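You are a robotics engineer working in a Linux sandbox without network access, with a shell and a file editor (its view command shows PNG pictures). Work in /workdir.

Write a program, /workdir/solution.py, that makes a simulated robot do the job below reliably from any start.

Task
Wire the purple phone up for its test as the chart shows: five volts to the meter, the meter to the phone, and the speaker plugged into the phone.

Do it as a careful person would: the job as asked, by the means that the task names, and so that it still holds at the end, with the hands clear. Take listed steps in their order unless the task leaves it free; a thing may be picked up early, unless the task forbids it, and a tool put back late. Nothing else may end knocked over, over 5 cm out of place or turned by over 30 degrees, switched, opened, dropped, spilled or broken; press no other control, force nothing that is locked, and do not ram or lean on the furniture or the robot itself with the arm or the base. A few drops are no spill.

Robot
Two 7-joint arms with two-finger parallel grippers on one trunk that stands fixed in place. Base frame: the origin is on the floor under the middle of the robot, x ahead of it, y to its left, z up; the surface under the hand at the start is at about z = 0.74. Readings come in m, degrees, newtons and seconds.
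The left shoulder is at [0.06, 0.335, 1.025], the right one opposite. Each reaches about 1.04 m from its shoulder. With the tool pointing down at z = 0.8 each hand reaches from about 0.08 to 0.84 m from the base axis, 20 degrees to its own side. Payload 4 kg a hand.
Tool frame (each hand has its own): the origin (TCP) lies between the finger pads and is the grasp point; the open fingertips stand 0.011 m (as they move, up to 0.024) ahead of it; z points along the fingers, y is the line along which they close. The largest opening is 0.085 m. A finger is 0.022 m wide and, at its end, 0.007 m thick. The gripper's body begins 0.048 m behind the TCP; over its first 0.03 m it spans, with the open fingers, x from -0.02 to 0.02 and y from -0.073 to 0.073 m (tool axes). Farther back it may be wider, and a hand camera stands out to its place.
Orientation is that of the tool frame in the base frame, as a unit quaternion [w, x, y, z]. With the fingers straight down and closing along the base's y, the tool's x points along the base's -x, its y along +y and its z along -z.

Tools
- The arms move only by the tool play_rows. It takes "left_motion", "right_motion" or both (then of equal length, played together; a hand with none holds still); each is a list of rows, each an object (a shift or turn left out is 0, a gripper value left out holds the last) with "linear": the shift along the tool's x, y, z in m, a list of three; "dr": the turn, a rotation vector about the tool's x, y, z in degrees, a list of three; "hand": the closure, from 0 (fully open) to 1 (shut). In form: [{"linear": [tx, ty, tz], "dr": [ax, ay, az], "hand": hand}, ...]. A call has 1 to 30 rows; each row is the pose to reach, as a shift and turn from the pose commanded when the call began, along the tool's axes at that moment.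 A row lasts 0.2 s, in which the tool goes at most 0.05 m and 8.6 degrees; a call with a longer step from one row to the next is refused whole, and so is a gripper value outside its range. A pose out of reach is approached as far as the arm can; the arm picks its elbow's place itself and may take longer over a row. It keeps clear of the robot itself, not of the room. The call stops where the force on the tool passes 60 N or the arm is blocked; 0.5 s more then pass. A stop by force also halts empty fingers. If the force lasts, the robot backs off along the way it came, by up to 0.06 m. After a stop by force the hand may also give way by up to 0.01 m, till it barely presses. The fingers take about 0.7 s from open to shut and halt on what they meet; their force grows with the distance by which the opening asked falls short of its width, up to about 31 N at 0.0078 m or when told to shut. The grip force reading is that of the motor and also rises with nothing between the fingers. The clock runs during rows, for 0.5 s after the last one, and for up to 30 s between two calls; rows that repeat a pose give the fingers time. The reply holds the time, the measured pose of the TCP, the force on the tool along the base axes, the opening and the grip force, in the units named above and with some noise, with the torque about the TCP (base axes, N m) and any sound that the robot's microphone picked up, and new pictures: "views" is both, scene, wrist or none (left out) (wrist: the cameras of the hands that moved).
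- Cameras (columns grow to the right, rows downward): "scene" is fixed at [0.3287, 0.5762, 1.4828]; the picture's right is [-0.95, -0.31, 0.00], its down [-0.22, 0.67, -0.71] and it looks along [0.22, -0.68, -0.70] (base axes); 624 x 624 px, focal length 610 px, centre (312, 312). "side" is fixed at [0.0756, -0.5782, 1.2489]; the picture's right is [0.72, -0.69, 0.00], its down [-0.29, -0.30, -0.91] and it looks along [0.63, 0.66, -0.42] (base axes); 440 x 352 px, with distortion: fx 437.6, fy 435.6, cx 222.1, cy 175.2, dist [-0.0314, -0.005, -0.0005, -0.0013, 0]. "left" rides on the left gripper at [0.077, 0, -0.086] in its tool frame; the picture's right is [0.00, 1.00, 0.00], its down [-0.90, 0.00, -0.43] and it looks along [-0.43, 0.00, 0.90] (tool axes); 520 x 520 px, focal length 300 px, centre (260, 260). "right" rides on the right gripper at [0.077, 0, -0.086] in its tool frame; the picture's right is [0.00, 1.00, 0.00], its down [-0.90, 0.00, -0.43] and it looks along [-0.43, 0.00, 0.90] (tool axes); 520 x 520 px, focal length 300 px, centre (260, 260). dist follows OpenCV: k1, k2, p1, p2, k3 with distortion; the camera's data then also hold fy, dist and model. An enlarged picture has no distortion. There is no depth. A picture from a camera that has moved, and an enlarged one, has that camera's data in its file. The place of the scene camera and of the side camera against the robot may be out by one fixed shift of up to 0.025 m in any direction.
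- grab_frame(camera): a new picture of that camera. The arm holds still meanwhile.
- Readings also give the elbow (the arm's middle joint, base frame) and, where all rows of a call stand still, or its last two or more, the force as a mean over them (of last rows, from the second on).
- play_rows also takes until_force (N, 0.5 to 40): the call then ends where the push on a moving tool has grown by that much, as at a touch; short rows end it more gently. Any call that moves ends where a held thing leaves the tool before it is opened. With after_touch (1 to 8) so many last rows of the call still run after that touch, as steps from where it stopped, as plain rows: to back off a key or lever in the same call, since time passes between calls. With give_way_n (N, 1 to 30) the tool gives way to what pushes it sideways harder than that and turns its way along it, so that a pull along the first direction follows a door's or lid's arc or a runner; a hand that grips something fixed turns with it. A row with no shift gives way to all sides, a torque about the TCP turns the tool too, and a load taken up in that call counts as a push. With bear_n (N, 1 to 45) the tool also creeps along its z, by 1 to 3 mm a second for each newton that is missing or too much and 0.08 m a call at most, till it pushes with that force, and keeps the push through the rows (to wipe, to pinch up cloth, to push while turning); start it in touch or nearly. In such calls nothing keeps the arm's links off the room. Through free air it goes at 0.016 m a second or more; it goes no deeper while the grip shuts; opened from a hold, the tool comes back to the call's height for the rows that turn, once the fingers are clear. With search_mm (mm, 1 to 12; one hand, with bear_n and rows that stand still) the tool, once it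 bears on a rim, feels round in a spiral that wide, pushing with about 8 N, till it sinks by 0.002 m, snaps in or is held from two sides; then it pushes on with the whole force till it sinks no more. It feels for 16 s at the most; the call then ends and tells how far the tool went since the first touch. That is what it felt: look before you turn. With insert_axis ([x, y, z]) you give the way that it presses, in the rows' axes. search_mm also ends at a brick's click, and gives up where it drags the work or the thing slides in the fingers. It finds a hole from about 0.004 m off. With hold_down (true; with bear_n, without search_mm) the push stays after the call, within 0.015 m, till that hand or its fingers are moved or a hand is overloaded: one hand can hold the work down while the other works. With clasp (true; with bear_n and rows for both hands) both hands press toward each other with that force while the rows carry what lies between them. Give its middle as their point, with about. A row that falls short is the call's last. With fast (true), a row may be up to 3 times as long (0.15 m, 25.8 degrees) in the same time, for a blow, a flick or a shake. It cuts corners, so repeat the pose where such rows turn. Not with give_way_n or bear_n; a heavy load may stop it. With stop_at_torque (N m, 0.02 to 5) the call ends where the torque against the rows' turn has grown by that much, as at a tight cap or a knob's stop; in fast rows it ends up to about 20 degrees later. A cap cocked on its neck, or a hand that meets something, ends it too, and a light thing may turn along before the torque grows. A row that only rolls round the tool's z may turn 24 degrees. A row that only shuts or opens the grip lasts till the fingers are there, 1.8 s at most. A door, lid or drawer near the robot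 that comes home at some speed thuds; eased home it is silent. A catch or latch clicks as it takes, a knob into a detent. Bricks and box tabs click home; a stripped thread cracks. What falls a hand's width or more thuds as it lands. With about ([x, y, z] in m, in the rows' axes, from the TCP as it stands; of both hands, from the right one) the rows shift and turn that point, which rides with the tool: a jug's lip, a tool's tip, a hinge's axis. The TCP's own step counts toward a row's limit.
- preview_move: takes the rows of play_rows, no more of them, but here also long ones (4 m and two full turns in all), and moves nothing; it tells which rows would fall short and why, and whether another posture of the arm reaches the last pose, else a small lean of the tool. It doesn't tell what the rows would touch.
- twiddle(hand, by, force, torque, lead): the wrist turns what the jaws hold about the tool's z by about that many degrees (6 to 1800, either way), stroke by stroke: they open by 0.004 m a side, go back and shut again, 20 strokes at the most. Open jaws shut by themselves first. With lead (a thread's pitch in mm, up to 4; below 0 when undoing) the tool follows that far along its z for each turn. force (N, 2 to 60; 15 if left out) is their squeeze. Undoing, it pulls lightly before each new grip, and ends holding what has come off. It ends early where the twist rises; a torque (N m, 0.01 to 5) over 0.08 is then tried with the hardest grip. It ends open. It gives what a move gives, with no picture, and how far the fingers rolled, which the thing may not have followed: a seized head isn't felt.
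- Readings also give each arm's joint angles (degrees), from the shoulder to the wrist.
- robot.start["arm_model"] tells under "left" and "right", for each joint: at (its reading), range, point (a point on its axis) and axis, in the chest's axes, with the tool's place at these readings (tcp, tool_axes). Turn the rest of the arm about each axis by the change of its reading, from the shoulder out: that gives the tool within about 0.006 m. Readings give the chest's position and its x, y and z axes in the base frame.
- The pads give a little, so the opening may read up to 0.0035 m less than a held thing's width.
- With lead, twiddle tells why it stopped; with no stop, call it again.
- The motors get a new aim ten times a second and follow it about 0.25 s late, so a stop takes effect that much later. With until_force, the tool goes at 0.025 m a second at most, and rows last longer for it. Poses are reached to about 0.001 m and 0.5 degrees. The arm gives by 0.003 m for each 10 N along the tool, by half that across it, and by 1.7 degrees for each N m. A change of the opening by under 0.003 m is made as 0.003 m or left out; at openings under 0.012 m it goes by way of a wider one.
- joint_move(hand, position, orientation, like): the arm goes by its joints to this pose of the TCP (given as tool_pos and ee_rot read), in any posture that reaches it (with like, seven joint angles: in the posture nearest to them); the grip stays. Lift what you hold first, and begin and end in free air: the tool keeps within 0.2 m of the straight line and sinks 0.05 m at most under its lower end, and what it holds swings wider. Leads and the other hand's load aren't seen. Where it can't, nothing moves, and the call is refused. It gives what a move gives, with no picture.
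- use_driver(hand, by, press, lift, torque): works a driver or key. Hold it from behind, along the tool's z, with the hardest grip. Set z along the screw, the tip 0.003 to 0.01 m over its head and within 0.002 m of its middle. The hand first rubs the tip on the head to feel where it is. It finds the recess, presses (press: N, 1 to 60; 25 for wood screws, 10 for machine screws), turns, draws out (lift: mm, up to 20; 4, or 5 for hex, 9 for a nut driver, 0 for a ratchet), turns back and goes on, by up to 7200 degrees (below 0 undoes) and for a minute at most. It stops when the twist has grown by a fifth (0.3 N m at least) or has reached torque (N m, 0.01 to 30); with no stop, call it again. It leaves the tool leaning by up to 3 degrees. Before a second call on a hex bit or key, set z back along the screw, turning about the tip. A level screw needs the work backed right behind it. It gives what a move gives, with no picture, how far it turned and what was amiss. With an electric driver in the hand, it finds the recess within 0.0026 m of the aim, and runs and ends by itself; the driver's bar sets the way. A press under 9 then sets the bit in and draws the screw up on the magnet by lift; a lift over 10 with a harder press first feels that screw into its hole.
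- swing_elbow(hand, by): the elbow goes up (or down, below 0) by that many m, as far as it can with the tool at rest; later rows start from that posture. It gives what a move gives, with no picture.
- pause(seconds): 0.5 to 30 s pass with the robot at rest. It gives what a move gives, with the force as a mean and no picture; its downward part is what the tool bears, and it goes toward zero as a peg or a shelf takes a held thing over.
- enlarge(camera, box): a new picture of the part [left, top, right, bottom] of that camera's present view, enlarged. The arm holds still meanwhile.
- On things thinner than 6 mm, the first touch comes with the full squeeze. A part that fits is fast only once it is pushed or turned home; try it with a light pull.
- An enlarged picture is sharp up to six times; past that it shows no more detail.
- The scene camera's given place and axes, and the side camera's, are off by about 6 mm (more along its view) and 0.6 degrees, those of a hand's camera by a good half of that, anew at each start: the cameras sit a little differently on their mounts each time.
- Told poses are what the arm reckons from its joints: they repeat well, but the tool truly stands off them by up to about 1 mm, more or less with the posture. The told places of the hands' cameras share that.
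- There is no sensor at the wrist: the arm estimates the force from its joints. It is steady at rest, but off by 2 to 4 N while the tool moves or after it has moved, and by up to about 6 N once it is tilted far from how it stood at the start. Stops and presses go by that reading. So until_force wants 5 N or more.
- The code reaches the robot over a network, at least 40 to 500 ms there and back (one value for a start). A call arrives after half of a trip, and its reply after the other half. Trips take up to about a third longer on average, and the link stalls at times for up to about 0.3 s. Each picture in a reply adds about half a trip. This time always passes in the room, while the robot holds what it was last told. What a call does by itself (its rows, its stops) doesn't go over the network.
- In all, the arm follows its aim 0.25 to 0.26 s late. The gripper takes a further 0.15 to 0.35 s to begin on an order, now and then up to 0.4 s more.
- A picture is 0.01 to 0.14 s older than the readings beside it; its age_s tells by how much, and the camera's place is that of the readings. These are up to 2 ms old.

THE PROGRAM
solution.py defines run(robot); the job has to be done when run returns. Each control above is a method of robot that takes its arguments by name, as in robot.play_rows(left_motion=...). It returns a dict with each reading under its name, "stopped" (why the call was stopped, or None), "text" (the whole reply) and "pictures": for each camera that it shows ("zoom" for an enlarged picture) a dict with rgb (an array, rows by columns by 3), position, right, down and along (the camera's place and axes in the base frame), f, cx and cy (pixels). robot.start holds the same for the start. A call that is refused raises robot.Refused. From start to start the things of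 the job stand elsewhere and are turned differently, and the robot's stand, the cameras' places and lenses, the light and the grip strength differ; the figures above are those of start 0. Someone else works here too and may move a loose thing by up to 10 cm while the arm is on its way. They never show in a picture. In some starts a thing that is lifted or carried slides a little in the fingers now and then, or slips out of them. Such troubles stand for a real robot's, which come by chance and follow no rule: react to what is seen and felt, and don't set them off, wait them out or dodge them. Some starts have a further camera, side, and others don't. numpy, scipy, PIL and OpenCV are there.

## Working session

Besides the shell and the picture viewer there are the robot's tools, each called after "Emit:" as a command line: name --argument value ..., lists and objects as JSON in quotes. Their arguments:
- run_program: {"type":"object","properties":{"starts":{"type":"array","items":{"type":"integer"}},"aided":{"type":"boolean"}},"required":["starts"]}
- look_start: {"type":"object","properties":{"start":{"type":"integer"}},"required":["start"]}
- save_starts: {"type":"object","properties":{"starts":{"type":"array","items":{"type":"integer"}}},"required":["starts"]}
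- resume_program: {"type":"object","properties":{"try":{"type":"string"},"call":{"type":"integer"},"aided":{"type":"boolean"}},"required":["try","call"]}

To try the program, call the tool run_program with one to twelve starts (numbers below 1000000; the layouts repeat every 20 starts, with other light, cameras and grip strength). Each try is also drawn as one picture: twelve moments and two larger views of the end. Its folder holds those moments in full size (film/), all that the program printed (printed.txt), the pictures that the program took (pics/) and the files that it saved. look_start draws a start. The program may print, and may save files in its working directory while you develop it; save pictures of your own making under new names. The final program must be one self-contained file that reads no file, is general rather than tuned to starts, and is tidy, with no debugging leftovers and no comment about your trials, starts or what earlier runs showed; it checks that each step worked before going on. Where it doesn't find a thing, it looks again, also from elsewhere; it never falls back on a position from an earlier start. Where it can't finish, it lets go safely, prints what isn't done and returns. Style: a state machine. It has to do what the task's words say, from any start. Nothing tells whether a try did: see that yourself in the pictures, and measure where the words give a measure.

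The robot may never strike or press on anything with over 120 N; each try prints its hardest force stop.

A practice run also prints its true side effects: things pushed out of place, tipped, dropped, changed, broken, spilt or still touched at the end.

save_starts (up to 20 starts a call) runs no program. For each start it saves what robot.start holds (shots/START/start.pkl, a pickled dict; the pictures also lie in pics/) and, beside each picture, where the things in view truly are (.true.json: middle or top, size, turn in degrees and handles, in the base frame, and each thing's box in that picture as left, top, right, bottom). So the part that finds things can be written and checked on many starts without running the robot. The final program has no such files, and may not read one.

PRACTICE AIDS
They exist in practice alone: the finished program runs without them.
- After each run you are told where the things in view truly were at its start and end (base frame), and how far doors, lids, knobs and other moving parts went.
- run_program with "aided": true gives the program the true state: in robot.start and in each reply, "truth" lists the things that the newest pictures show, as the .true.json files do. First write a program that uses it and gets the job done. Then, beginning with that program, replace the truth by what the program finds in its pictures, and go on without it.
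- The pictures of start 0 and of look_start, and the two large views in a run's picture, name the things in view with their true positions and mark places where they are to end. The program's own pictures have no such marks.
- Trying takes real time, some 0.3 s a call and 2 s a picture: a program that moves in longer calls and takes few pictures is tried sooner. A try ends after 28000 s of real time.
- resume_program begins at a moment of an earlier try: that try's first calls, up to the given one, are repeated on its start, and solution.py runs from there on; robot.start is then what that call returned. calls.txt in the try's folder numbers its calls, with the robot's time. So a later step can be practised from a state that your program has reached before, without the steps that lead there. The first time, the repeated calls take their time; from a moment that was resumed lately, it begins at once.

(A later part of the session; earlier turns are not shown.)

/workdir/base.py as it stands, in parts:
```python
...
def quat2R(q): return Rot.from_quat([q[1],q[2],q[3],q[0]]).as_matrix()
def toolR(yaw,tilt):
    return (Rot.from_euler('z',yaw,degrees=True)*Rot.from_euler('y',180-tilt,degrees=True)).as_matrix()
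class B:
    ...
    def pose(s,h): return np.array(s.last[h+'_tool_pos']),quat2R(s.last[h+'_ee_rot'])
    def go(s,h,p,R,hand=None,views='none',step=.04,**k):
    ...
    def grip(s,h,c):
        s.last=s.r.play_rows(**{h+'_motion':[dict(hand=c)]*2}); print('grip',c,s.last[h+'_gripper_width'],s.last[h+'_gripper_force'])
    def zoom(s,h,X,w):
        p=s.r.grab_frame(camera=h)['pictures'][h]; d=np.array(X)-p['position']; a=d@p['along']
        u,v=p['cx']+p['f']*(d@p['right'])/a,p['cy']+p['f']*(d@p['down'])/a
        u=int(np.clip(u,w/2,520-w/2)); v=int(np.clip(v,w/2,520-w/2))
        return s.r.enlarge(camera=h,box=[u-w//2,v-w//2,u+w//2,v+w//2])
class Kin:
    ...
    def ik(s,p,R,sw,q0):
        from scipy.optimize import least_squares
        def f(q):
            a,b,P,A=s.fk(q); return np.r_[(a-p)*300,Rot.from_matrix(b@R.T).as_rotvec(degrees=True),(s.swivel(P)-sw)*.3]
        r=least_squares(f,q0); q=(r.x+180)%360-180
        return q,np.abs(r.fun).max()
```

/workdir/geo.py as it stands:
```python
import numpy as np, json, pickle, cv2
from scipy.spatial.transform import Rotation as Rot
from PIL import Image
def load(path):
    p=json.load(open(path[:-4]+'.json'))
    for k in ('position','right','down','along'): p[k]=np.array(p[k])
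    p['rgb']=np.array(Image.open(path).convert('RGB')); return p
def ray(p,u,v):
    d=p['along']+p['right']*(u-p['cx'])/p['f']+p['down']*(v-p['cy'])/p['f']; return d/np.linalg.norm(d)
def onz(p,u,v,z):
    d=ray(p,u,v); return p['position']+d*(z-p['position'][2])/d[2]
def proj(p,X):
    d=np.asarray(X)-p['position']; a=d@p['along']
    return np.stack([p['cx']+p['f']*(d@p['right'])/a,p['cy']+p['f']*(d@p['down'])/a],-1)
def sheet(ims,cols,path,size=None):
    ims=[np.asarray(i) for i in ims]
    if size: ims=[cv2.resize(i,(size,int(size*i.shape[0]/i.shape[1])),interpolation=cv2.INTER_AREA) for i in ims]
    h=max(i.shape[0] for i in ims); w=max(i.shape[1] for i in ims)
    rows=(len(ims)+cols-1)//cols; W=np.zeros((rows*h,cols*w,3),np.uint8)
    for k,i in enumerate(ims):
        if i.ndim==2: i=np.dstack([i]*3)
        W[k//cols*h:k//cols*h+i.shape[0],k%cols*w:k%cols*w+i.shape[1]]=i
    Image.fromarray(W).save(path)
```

View /workdir/v/a.png

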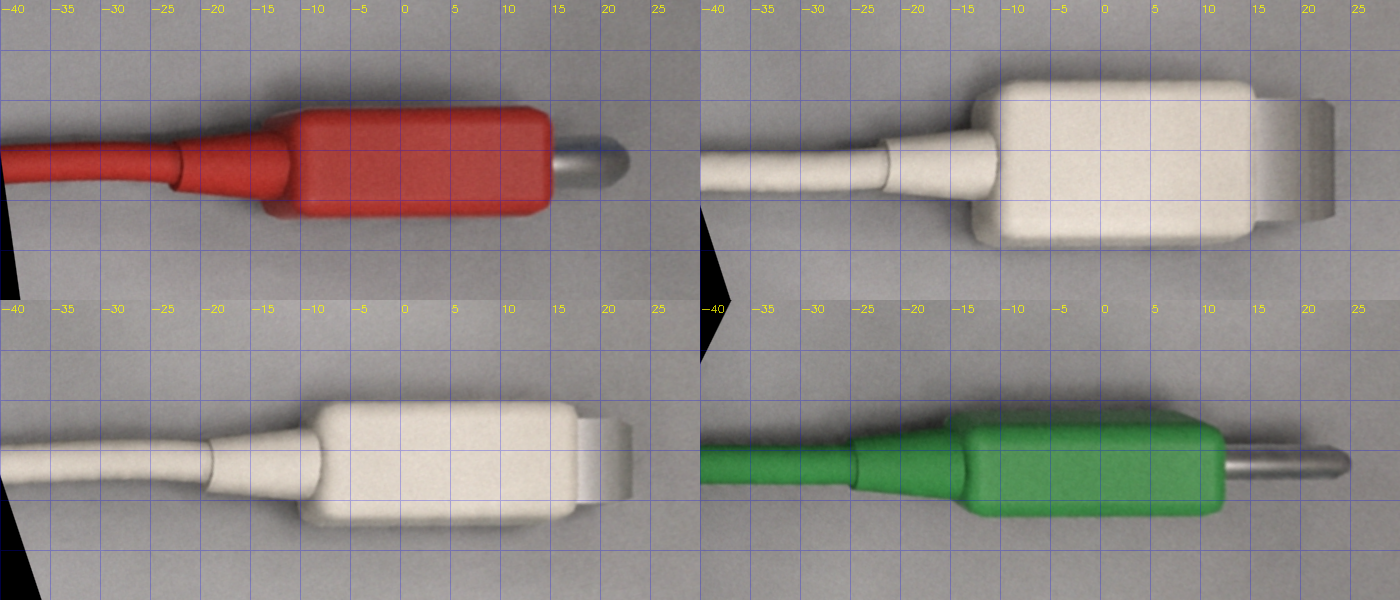

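```bash
cd /workdir; cat >> base.py <<'E'
def quat(R):
    q=Rot.from_matrix(R).as_quat(); return [q[3],q[0],q[1],q[2]]
def jm(b,h,p,R,sw=40):
    k=Kin(b.r.start,h); q,e=k.ik(np.array(p),R,sw,[0,40,-30,80,20,60,150])
    b.last=b.r.joint_move(hand=h,position=list(map(float,p)),orientation=quat(R),like=q.tolist()); print('jm',q.round(),e,b.last[h+'_joint angles'],b.last['time_s'])
def ax(yaw): return np.array([np.cos(np.radians(yaw)),np.sin(np.radians(yaw)),0])
def truth(b,name,near):
    r=b.r.grab_frame(camera='scene'); T=[t for t in r['truth'] if t['name']==name]
    t=min(T,key=lambda t:np.linalg.norm(np.array(t['centre'][:2])-near[:2])); print(t); return np.array(t['centre']),t['yaw']+90
E
cat base.py > solution.py; cat >> solution.py <<'E'
def run(robot):
    b=B(robot); h='left'; Z=np.array([0,0,1.]); tilt=10
    print(robot.start['truth'][:2])
    c=np.array([.572,.259,.7455]); yaw=-38
    R=toolR(yaw,tilt)
    corner=c-ax(yaw)*(.003+.0108); corner[2]=.741
    tcp=corner-R@[.011,0,.0245]
    jm(b,h,tcp+Z*.15,R)
    b.grip(h,.7)
    b.go(h,tcp+Z*.03,R); b.zoom(h,c,130)
    b.go(h,tcp,R); b.zoom(h,c,130)
    b.grip(h,1); b.zoom(h,c,130)
    p0,R0=b.pose(h); cin=R0.T@(c-p0); print('cin',cin)
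    b.go(h,tcp+Z*.04,R); b.zoom(h,c+Z*.04,130)
    S=np.array([.6374,.1642,.786]); y2=-7; R2=toolR(y2,tilt); n=ax(y2)
    at=lambda gap:S-n*(.023+gap)-R2@cin
    b.go(h,at(.05),R2); b.zoom(h,S-n*.073,130)
    jm(b,'right',[.52,-.05,.86],toolR(70,40))
    b.go(h,at(.005),R2); b.zoom(h,S-n*.028,130); b.zoom('right',S-n*.02,100)
    print(truth(b,'red barrel plug',S))
    b.last=robot.play_rows(left_motion=[{}]*3,bear_n=20,search_mm=5,insert_axis=(R2.T@n).tolist())
    print(b.last['text']); b.zoom(h,S-n*.018,130); b.zoom('right',S-n*.02,100)
    p1,R1=b.pose(h); print('plug centre',p1+R1@cin)
    print(truth(b,'red barrel plug',S))
    b.grip(h,.75); b.go(h,p1+Z*.06-n*.02,R2); b.zoom('right',S-n*.02,100); b.zoom(h,S,130)
E
```

```text
(no output)
```

Emit:
run_program --starts '[0]' --aided true

```text
start 0: the program ran to its end; ended at 45 s after 36 calls; force stops 0; side effects: none; picture: runs/004_start0/film.png
truly, at the start (base frame, m): red lead middle [0.48, 0.266, 0.742]; red barrel plug middle [0.572, 0.259, 0.745], turned -128.0 degrees; red barrel plug middle [0.511, 0.179, 0.745], turned -128.0 degrees; white lead middle [0.44, 0.044, 0.742]; wide white plug middle [0.533, 0.02, 0.744], turned -138.0 degrees; narrow white plug middle [0.454, -0.049, 0.744], turned -138.0 degrees; green lead middle [0.447, -0.169, 0.743]; green jack plug middle [0.478, -0.103, 0.745], turned -94.0 degrees; yellow foam pad middle [0.355, -0.336, 0.744], turned -99.0 degrees; silver pressure plate middle [0.518, -0.367, 0.745], turned -101.0 degrees
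truly, at the end (base frame, m): red lead middle [0.542, 0.146, 0.762]; red barrel plug middle [0.625, 0.168, 0.783], turned -99.0 degrees; red barrel plug middle [0.605, 0.149, 0.747], turned -51.0 degrees; white lead middle [0.44, 0.044, 0.742]; wide white plug middle [0.533, 0.02, 0.744], turned -138.0 degrees; narrow white plug middle [0.454, -0.049, 0.744], turned -138.0 degrees; green lead middle [0.447, -0.169, 0.743]; green jack plug middle [0.478, -0.103, 0.745], turned -94.0 degrees; silver pressure plate middle [0.518, -0.367, 0.745], turned -101.0 degrees; green rubber bed middle [0.338, -0.43, 0.744], turned -103.0 degrees
 0.751]}]
jm [-31.  43. -60.  93.  40.  58. 180.] 4.9960036108132044e-14 [-33.1, 46.3, -66.4, 93.0, 45.2, 61.0, 175.4] 3.0
grip 0.7 0.0252 0.0
left [0.0007 0.0014 0.0001] 0.09 None [-30.0, 56.6, -59.0, 100.1, 59.9, 48.9, 165.0] [1.8, 0.9, 0.3] 0.0252
left [-0.     -0.001   0.0001] 0.09 None [-28.4, 58.9, -55.9, 101.0, 63.2, 45.6, 162.4] [1.3, 1.5, 0.2] 0.0252
grip 1 0.0108 30.9
cin [-0.00271432  0.00059767  0.02291299]
left [-0.0008 -0.0006 -0.0004] 0.07 None [-30.1, 55.6, -59.6, 100.1, 58.7, 49.6, 165.5] [1.6, 0.9, -1.2] 0.0108
left [ 0.0003 -0.0001  0.    ] 0.39 None [-10.5, 49.9, -48.3, 99.2, 56.5, 46.7, 123.1] [1.2, 1.2, -0.1] 0.0111
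jm [ -22.   50.  -55.  113.   36.   10. -156.] 9.088563235337688e-12 [-21.4, 49.3, -53.4, 113.0, 27.9, 8.8, -148.2] 31.6
left [-0.0004 -0.0002 -0.0009] 0.21 None [-9.6, 54.4, -49.4, 89.8, 55.8, 51.6, 127.8] [1.2, 0.8, -0.2] 0.0108
{'name': 'red barrel plug', 'centre': [0.609, 0.167, 0.786], 'size': [0.011, 0.011, 0.046], 'yaw': -97.0, 'tilt': 90, 'foot_top_z': [0.78, 0.791]}
(array([0.609, 0.167, 0.786]), -7.0)
time_s: 39.4
left_tool_pos: [0.6201, 0.1677, 0.8059]
left_ee_rot: [0.052, 0.065, 0.997, 0.002]
left_wrist_force: [1.9, 0.2, 1.1]
left_mean force: [-5.78, 2.23, 1.1]
left_ft_torque: [0.04, 0.54, 0.08]
left_gripper_width: 0.0108
left_gripper_force: 31.3
left_joint angles: [-8.2, 58.1, -50.2, 80.7, 52.0, 59.4, 135.1]
left_elbow: [0.4101, 0.3878, 1.2509]
right_tool_pos: [0.5203, -0.0499, 0.86]
right_ee_rot: [0.282, -0.54, 0.768, 0.197]
right_wrist_force: [0.8, 0.1, -0.3]
right_mean force: [0.61, 0.96, 0.03]
right_ft_torque: [-0.23, -0.06, 0.17]
right_gripper_width: 0.0852
right_gripper_force: 0.1
right_joint angles: [-21.3, 49.3, -53.5, 112.9, 27.8, 9.0, -148.1]
right_elbow: [0.351, -0.4519, 1.3031]
left joints allow a turn about the tool's z of: [50.0, -360.0]
the left tool went since the first touch: [0.0102, 0.0003, -0.0021]
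chest position: [-0.0001, 0.0, 1.0247]
chest axes: [[1.0, 0.0, 0.0], [0.0, 1.0, 0.0], [0.0, 0.0, 1.0]]
heard: snap
stopped in row 3 (left hand): it sank and bears again, or is held from two sides; the commanded pose is now the measured one
plug centre [0.62523353 0.16787713 0.78339788]
{'name': 'red barrel plug', 'centre': [0.625, 0.167, 0.783], 'size': [0.011, 0.011, 0.046], 'yaw': -97.0, 'tilt': 86, 'foot_top_z': [0.776, 0.79]}
(array([0.625, 0.167, 0.783]), -7.0)
grip 0.75 0.0207 0.1
left [ 0.0006  0.0004 -0.0005] 0.3 None [-11.3, 49.8, -52.9, 87.0, 50.3, 58.0, 132.6] [2.6, -0.4, -1.6] 0.0207
```

```bash
cd /workdir; cat > show.py <<'E'
import sys,glob
from geo import *
# show.py run pattern cols [size] [indices]
f=sorted(glob.glob(f'runs/{sys.argv[1]}*/pics/*{sys.argv[2]}*.png'))
if len(sys.argv)>5: f=eval('f['+sys.argv[5]+']') if ':' in sys.argv[5] else [f[int(i)] for i in sys.argv[5].split(',')]
ims=[]
for x in f:
    i=load(x)['rgb']; i=np.ascontiguousarray(i if 'scene' in x or 'side' in x else i[::-1,::-1]); cv2.putText(i,x.split('/')[-1][:-4],(3,20),0,.7,(255,255,0),2); ims.append(i)
sheet(ims,int(sys.argv[3]),'v/a.png',int(sys.argv[4]) if len(sys.argv)>4 else None); print(len(f))
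E
python3 show.py 004 zoom 4 440
```

```text
11
```

View /workdir/v/a.png

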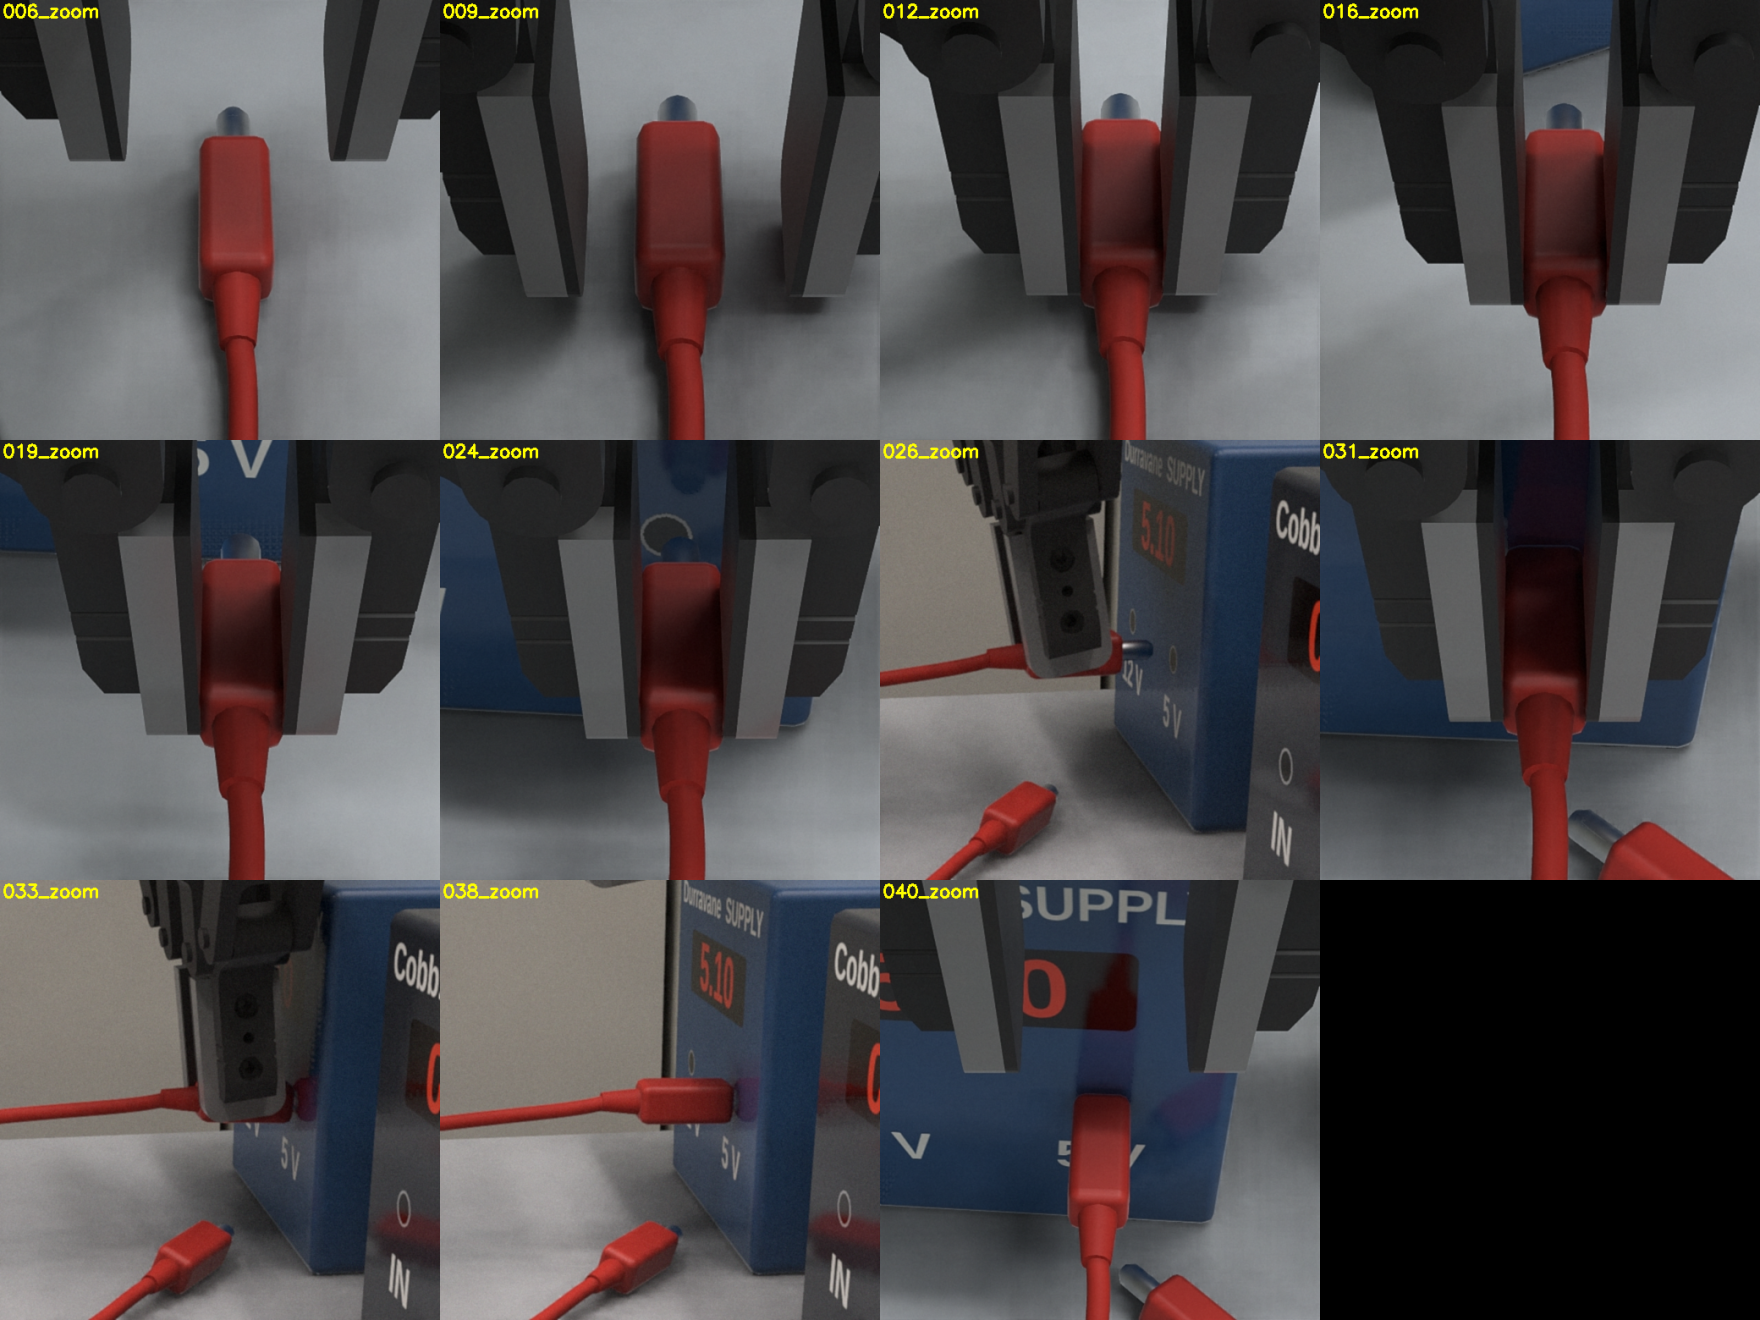

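```bash
cd /workdir; cat base.py > solution.py; cat >> solution.py <<'E'
def run(robot):
    b=B(robot); h='left'; Z=np.array([0,0,1.]); tilt=10
    c=np.array([.572,.259,.7455]); yaw=-38
    R=toolR(yaw,tilt)
    corner=c-ax(yaw)*(.003+.0108); corner[2]=.741
    tcp=corner-R@[.011,0,.0245]
    jm(b,h,tcp+Z*.15,R,50)
    b.go('right',[.42,-.1,.85],toolR(35,35))
    b.go(h,tcp+Z*.03,R,hand=.7)
    b.go(h,tcp,R); b.grip(h,1)
    p0,R0=b.pose(h); cin=R0.T@(c-p0)
    def rep(tag,yaw):
        r=robot.grab_frame(camera='side'); p,Rn=b.pose(h); c=p+Rn@cin; Y=Rot.from_euler('z',yaw,degrees=True).as_matrix()
        print(tag,[((Y.T@(np.array(t['centre'])-c)*1000).round(),t['yaw']+90-yaw,t['tilt'],t['foot_top_z']) for t in r['truth'] if t['name']=='red barrel plug'],[t['name'] for t in r['truth']] if tag==0 else '')
    rep(0,yaw)
    for z in (.02,.04,.07,.1,.14,.18,.24):
        b.go(h,tcp+Z*z,R); rep(z,yaw)
    S=np.array([.6375,.166,.7835]); y2=-7; R2=toolR(y2,tilt); n=ax(y2)
    at=lambda gap:S-n*(.023+gap)-R2@cin
    b.go(h,at(.1)+Z*.2,R2); rep('over',y2)
    for z in (.1,.05,0): b.go(h,at(.1)+Z*z,R2); rep(z,y2)
    for g in (.07,.04,.005): b.go(h,at(g),R2); rep(g,y2)
    b.last=robot.play_rows(left_motion=[{}]*3,bear_n=20,search_mm=5,insert_axis=(R2.T@n).tolist())
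    print(b.last['text'][-400:]); rep('in',y2)
    p1,R1=b.pose(h)
    b.grip(h,.75); b.go(h,p1+Z*.1-n*.04,R2,views='both');  print([t for t in b.last['truth'] if 'red' in t['name']])
E
```

```text
(no output)
```

Emit:
run_program --starts '[0]' --aided true

```text
start 0: the program ran to its end; ended at 39 s after 38 calls; force stops 0; side effects: none; picture: runs/005_start0/film.png
truly, at the start (base frame, m): red lead middle [0.48, 0.266, 0.742]; red barrel plug middle [0.572, 0.259, 0.745], turned -128.0 degrees; red barrel plug middle [0.511, 0.179, 0.745], turned -128.0 degrees; white lead middle [0.44, 0.044, 0.742]; wide white plug middle [0.533, 0.02, 0.744], turned -138.0 degrees; narrow white plug middle [0.454, -0.049, 0.744], turned -138.0 degrees; green lead middle [0.447, -0.169, 0.743]; green jack plug middle [0.478, -0.103, 0.745], turned -94.0 degrees; yellow foam pad middle [0.355, -0.336, 0.744], turned -99.0 degrees; silver pressure plate middle [0.518, -0.367, 0.745], turned -101.0 degrees
truly, at the end (base frame, m): red lead middle [0.519, 0.161, 0.758]; red barrel plug middle [0.625, 0.167, 0.783], turned -99.0 degrees; red barrel plug middle [0.544, 0.082, 0.746], turned -122.0 degrees; white lead middle [0.44, 0.044, 0.742]; wide white plug middle [0.533, 0.02, 0.744], turned -138.0 degrees; narrow white plug middle [0.454, -0.049, 0.744], turned -138.0 degrees; green lead middle [0.447, -0.169, 0.743]; green jack plug middle [0.478, -0.103, 0.745], turned -94.0 degrees; silver pressure plate middle [0.518, -0.367, 0.745], turned -101.0 degrees
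]), 0.0, 90, [0.877, 0.888]), (array([ -63.,  -22., -131.]), -51.0, 65, [0.736, 0.766])] 
left [0.     0.0002 0.0003] 0.28 None [-17.6, 44.9, -59.8, 106.5, 57.4, 52.0, 118.0] [1.6, 0.1, -0.8] 0.0108
0.05 [(array([0., 1., 0.]), 0.0, 90, [0.828, 0.84]), (array([-59., -26., -86.]), 6.0, 83, [0.739, 0.758])] 
left [0.0007 0.0006 0.0004] 0.12 None [-14.7, 49.0, -54.1, 108.7, 63.7, 46.6, 112.9] [3.0, 0.8, 0.1] 0.0108
0 [(array([-0.,  0.,  0.]), 0.0, 90, [0.778, 0.789]), (array([-30., -34., -38.]), 34.0, 90, [0.74, 0.752])] ['red lead', 'red barrel plug', 'red barrel plug', 'white lead', 'wide white plug', 'narrow white plug', 'green lead', 'green jack plug', 'yellow foam pad', 'silver pressure plate', 'gold phone body']
left [-0. -0. -0.] 0.18 None [-13.8, 51.3, -53.9, 103.2, 62.6, 48.8, 116.8] [2.4, 0.2, -0.1] 0.0108
0.07 [(array([-0., -0.,  0.]), 0.0, 90, [0.778, 0.789]), (array([-32., -50., -38.]), 19.0, 90, [0.74, 0.752])] 
left [-0.0001 -0.0003 -0.0003] 0.2 None [-12.9, 53.8, -53.8, 97.2, 61.4, 51.4, 121.0] [1.4, 1.1, -0.5] 0.0108
0.04 [(array([ 0.,  1., -0.]), 0.0, 90, [0.778, 0.789]), (array([-42., -65., -37.]), 4.0, 90, [0.74, 0.752])] 
left [ 0.0004 -0.0001 -0.0005] 0.56 None [-12.0, 57.4, -54.8, 89.2, 60.5, 55.5, 125.5] [0.8, 0.7, -0.6] 0.0108
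0.005 [(array([ 0., -0.,  0.]), 0.0, 90, [0.778, 0.789]), (array([-64., -82., -37.]), -16.0, 90, [0.74, 0.752])] 
bow: [0.1751, -0.1819, 1.402]
left joints allow a turn about the tool's z of: [50.0, -360.0]
the left tool went since the first touch: [0.0068, -0.0004, 0.0009]
chest position: [-0.0001, 0.0, 1.0247]
chest axes: [[1.0, 0.0, 0.0], [0.0, 1.0, 0.0], [0.0, 0.0, 1.0]]
heard: snap
stopped in row 3 (left hand): it sank and bears again, or is held from two sides; the commanded pose is now the measured one
in [(array([-0., -0.,  0.]), -1.0, 87, [0.776, 0.79]), (array([-71., -95., -37.]), -24.0, 90, [0.74, 0.752])] 
grip 0.75 0.0207 0.0
left [-0.0002  0.0005  0.0002] 0.25 None [-15.7, 47.4, -61.2, 89.0, 51.5, 63.0, 130.6] [2.0, -0.3, 1.1] 0.0207
[{'name': 'red lead', 'centre': [0.519, 0.161, 0.758], 'corners': [[0.473, 0.146, 0.743], [0.526, 0.093, 0.746], [0.605, 0.17, 0.783], [0.515, 0.198, 0.761]], 'top_z': 0.783}, {'name': 'red barrel plug', 'centre': [0.625, 0.167, 0.783], 'size': [0.011, 0.011, 0.046], 'yaw': -99.0, 'tilt': 88, 'foot_top_z': [0.776, 0.789]}, {'name': 'red barrel plug', 'centre': [0.544, 0.082, 0.746], 'size': [0.011, 0.011, 0.046], 'yaw': -122.0, 'tilt': 90, 'foot_top_z': [0.74, 0.752]}]
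```

```bash
cd /workdir; grep -v '^left\|^right' runs/005_start0/printed.txt | cut -c1-170 | head -16; python3 show.py 005 side 5 380 1:16
```

```text
jm [-34.  49. -70.  93.  49.  64. 173.] 5.828670879282072e-13 [-34.3, 48.5, -70.0, 92.9, 48.4, 63.1, 173.2] 3.2
grip 1 0.0111 30.5
0 [(array([0., 0., 0.]), 0.0, 90, [0.74, 0.751]), (array([   1., -101.,   -1.]), 0.0, 90, [0.74, 0.751])] ['red lead', 'red barrel plug', 'red barrel plug', 'white lead',
0.02 [(array([ 1., -0.,  0.]), 0.0, 90, [0.76, 0.771]), (array([   3., -100.,  -20.]), 0.0, 90, [0.74, 0.751])] 
0.04 [(array([ 1., -0., -0.]), 0.0, 90, [0.78, 0.791]), (array([   2., -101.,  -39.]), 0.0, 90, [0.74, 0.753])] 
0.07 [(array([ 1., -0.,  0.]), 0.0, 90, [0.809, 0.82]), (array([   3., -103.,  -67.]), -5.0, 90, [0.74, 0.755])] 
0.1 [(array([ 1.,  0., -0.]), 0.0, 90, [0.839, 0.85]), (array([   0., -103.,  -97.]), -17.0, 90, [0.74, 0.755])] 
0.14 [(array([ 1., -0., -0.]), -1.0, 90, [0.879, 0.891]), (array([   2., -106., -135.]), 303.0, 77, [0.738, 0.762])] 
0.18 [(array([ 1.,  0., -0.]), 0.0, 90, [0.92, 0.931]), (array([  -6.,  -98., -173.]), 267.0, 61, [0.736, 0.769])] 
0.24 [(array([ 1., -0.,  0.]), 0.0, 90, [0.979, 0.99]), (array([-101.,   -4., -223.]), 224.0, 11, [0.739, 0.786])] 
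over [(array([-0.,  0., -1.]), 0.0, 90, [0.978, 0.989]), (array([ -76.,  -82., -214.]), 232.0, 31, [0.747, 0.793])] 
0.1 [(array([ 0.,  0., -0.]), 0.0, 90, [0.877, 0.888]), (array([ -63.,  -22., -131.]), -51.0, 65, [0.736, 0.766])] 
0.05 [(array([0., 1., 0.]), 0.0, 90, [0.828, 0.84]), (array([-59., -26., -86.]), 6.0, 83, [0.739, 0.758])] 
0 [(array([-0.,  0.,  0.]), 0.0, 90, [0.778, 0.789]), (array([-30., -34., -38.]), 34.0, 90, [0.74, 0.752])] ['red lead', 'red barrel plug', 'red barrel plug', 'white lead
0.07 [(array([-0., -0.,  0.]), 0.0, 90, [0.778, 0.789]), (array([-32., -50., -38.]), 19.0, 90, [0.74, 0.752])] 
0.04 [(array([ 0.,  1., -0.]), 0.0, 90, [0.778, 0.789]), (array([-42., -65., -37.]), 4.0, 90, [0.74, 0.752])] 
15
```

View /workdir/v/a.png

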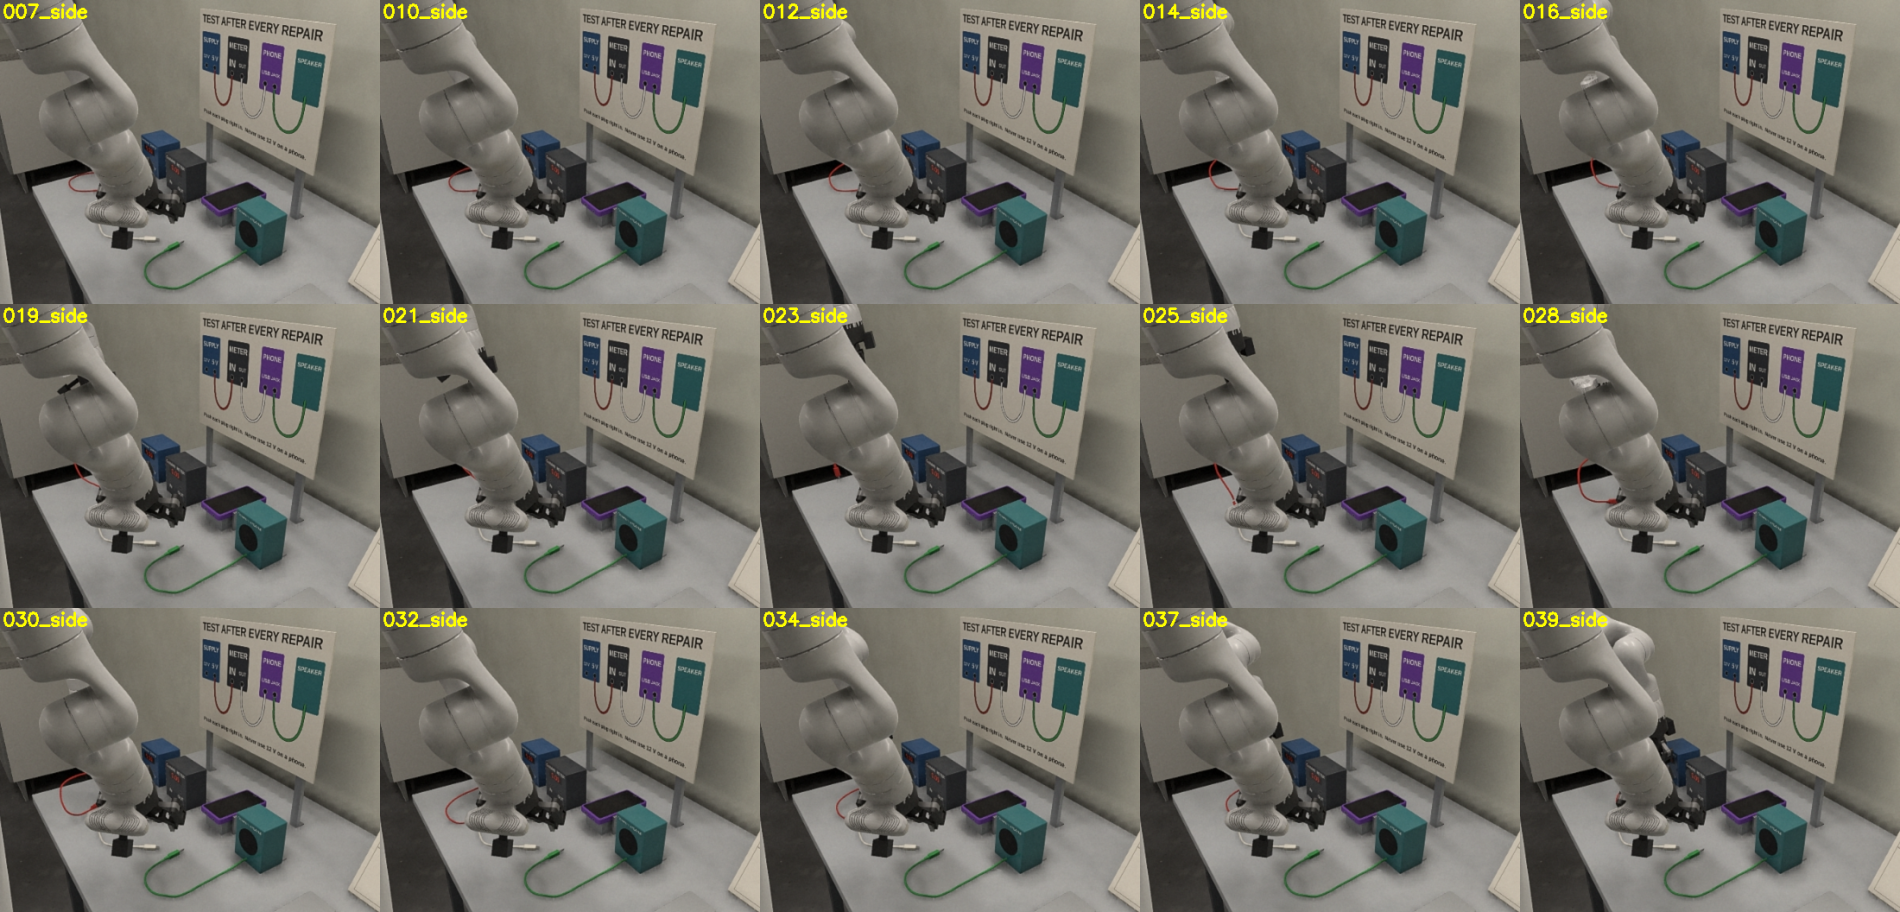

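```bash
cd /workdir; python3 - <<'E'
from geo import *
def face(n,O,yaw,ar,zr,s,step):
    p=load(f'runs/002_start0/pics/{n}.png'); e=np.array([np.sin(np.radians(yaw)),-np.cos(np.radians(yaw)),0])
    a=np.arange(*ar,s); z=np.arange(zr[1],zr[0],-s); A,Z=np.meshgrid(a,z)
    uv=proj(p,np.array(O)+A[...,None]*e*.001+Z[...,None]*[0,0,.001]).astype('f4')-.5
    im=cv2.remap(p['rgb'],uv[...,0],uv[...,1],cv2.INTER_LINEAR); ov=im.copy()
    for k in range(ar[0],ar[1],step): x=int((k-ar[0])/s); cv2.line(ov,(x,0),(x,999),(0,255,0)); cv2.putText(im,str(k),(x+1,12),0,.35,(255,255,0))
    for k in range(zr[1],zr[0],-step): y=int((zr[1]-k)/s); cv2.line(ov,(0,y),(999,y),(0,255,0)); cv2.putText(im,str(k),(0,y-1),0,.35,(255,255,0))
    return cv2.addWeighted(im,.8,ov,.2,0)
sheet([face('018_right',(.6374,.1642,.786),-9,(-90,40),(-50,70),.22,10),face('011_right',(.6213,.0737,.786),-12,(-40,90),(-50,70),.22,10),face('006_zoom',(.5913,-.0804,.786),-11,(-30,50),(-40,20),.135,10)],3,'v/a.png')
p=load('runs/002_start0/pics/005_right.png')
for u,v in [(204,127),(296,127),(192,171),(313,171)]: print(onz(p,520-u,520-v,.793))
p=load('shots/0/pics/000_left.png')
for u,v in [(251,137),(317,143),(249,170),(314,177)]: print('sup',onz(p,520-u,520-v,.85))
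p=load('shots/0/pics/000_right.png')
for u,v in [(337,168),(400,174),(341,212),(409,218)]: print('spk',onz(p,520-u,520-v,.835))
E
```

```text
[ 0.72499161 -0.07144238  0.793     ]
[ 0.70976464 -0.1532352   0.793     ]
[ 0.60104962 -0.06020799  0.793     ]
[ 0.58841303 -0.12723536  0.793     ]
sup [0.70411768 0.23016962 0.85      ]
sup [0.69131685 0.12768043 0.85      ]
sup [0.63721258 0.23230427 0.85      ]
sup [0.6240506  0.13759615 0.85      ]
spk [ 0.6337949  -0.18830629  0.835     ]
spk [ 0.62433049 -0.26368963  0.835     ]
spk [ 0.56903372 -0.18562092  0.835     ]
spk [ 0.56093134 -0.26097678  0.835     ]
```

View /workdir/v/a.png

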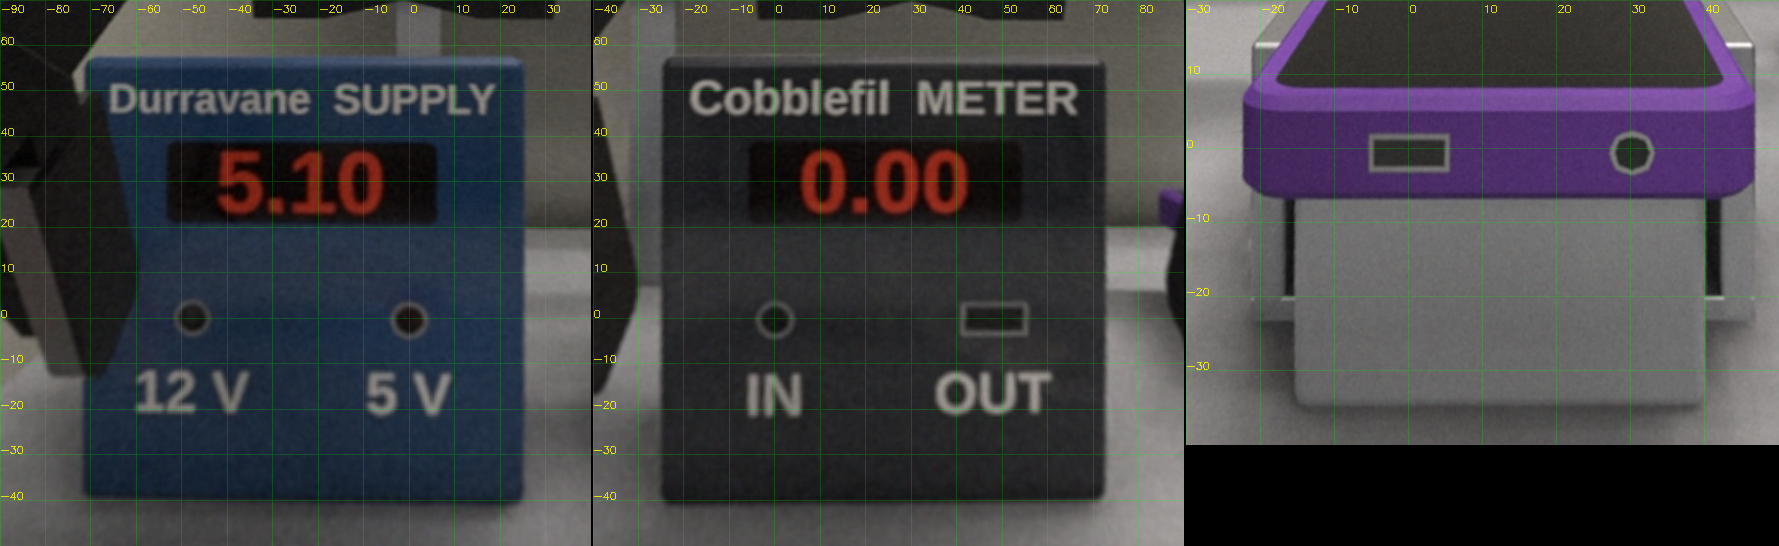

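```bash
cd /workdir; python3 - <<'E'
from geo import *
from base import quat2R
np.set_printoptions(suppress=True,precision=4,linewidth=150)
for h in ('left','right'):
  M=[]
  for i in range(20):
    s=pickle.load(open(f'shots/{i}/start.pkl','rb')); p=s['pictures'][h]; R=quat2R(s[h+'_ee_rot'])
    M.append(np.r_[R.T@(p['position']-s[h+'_tool_pos']),R.T@p['along'],R.T@p['right'],p['f'],p['cx']])
  M=np.array(M); print(M[:4]); print(M.mean(0),M.std(0),sep='\n')
ims=[]
for i in range(20):
    s=pickle.load(open(f'shots/{i}/start.pkl','rb')); ims.append(cv2.resize((255*(s['pictures']['left']['rgb'][::-1,::-1][80:250,50:190]/255.)**.6).astype('uint8'),None,fx=1.3,fy=1.3))
sheet(ims,10,'v/a.png')
E
```

```text
[[  0.0777  -0.0009  -0.0876  -0.4302  -0.001    0.9027  -0.0007   1.       0.0007 300.     260.    ]
 [  0.078   -0.0007  -0.0878  -0.4303  -0.0014   0.9027  -0.0019   1.       0.0007 300.     260.    ]
 [  0.0779  -0.0008  -0.0877  -0.4309   0.0009   0.9024   0.0003   1.      -0.0009 300.     260.    ]
 [  0.078   -0.0008  -0.0878  -0.4314  -0.0004   0.9022   0.0003   1.       0.0006 300.     260.    ]]
[  0.0779  -0.0008  -0.0878  -0.43    -0.0003   0.9028  -0.0001   1.       0.0003 300.     260.    ]
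[0.0002 0.0002 0.0002 0.0008 0.0012 0.0004 0.001  0.     0.001  0.     0.    ]
[[  0.0765  -0.0004  -0.0859  -0.4295  -0.0009   0.9031  -0.0008   1.       0.0007 300.     260.    ]
 [  0.0768  -0.0004  -0.0858  -0.4303  -0.0008   0.9027  -0.0022   1.      -0.0001 300.     260.    ]
 [  0.0769  -0.0004  -0.0863  -0.4303   0.0007   0.9027   0.0006   1.      -0.0005 300.     260.    ]
 [  0.0765  -0.0002  -0.0858  -0.4315  -0.0007   0.9021  -0.0003   1.       0.0006 300.     260.    ]]
[  0.0766  -0.0004  -0.086   -0.4303   0.       0.9027  -0.0001   1.      -0.     300.     260.    ]
[0.0001 0.0002 0.0002 0.0009 0.0011 0.0004 0.0012 0.     0.0009 0.     0.    ]
```

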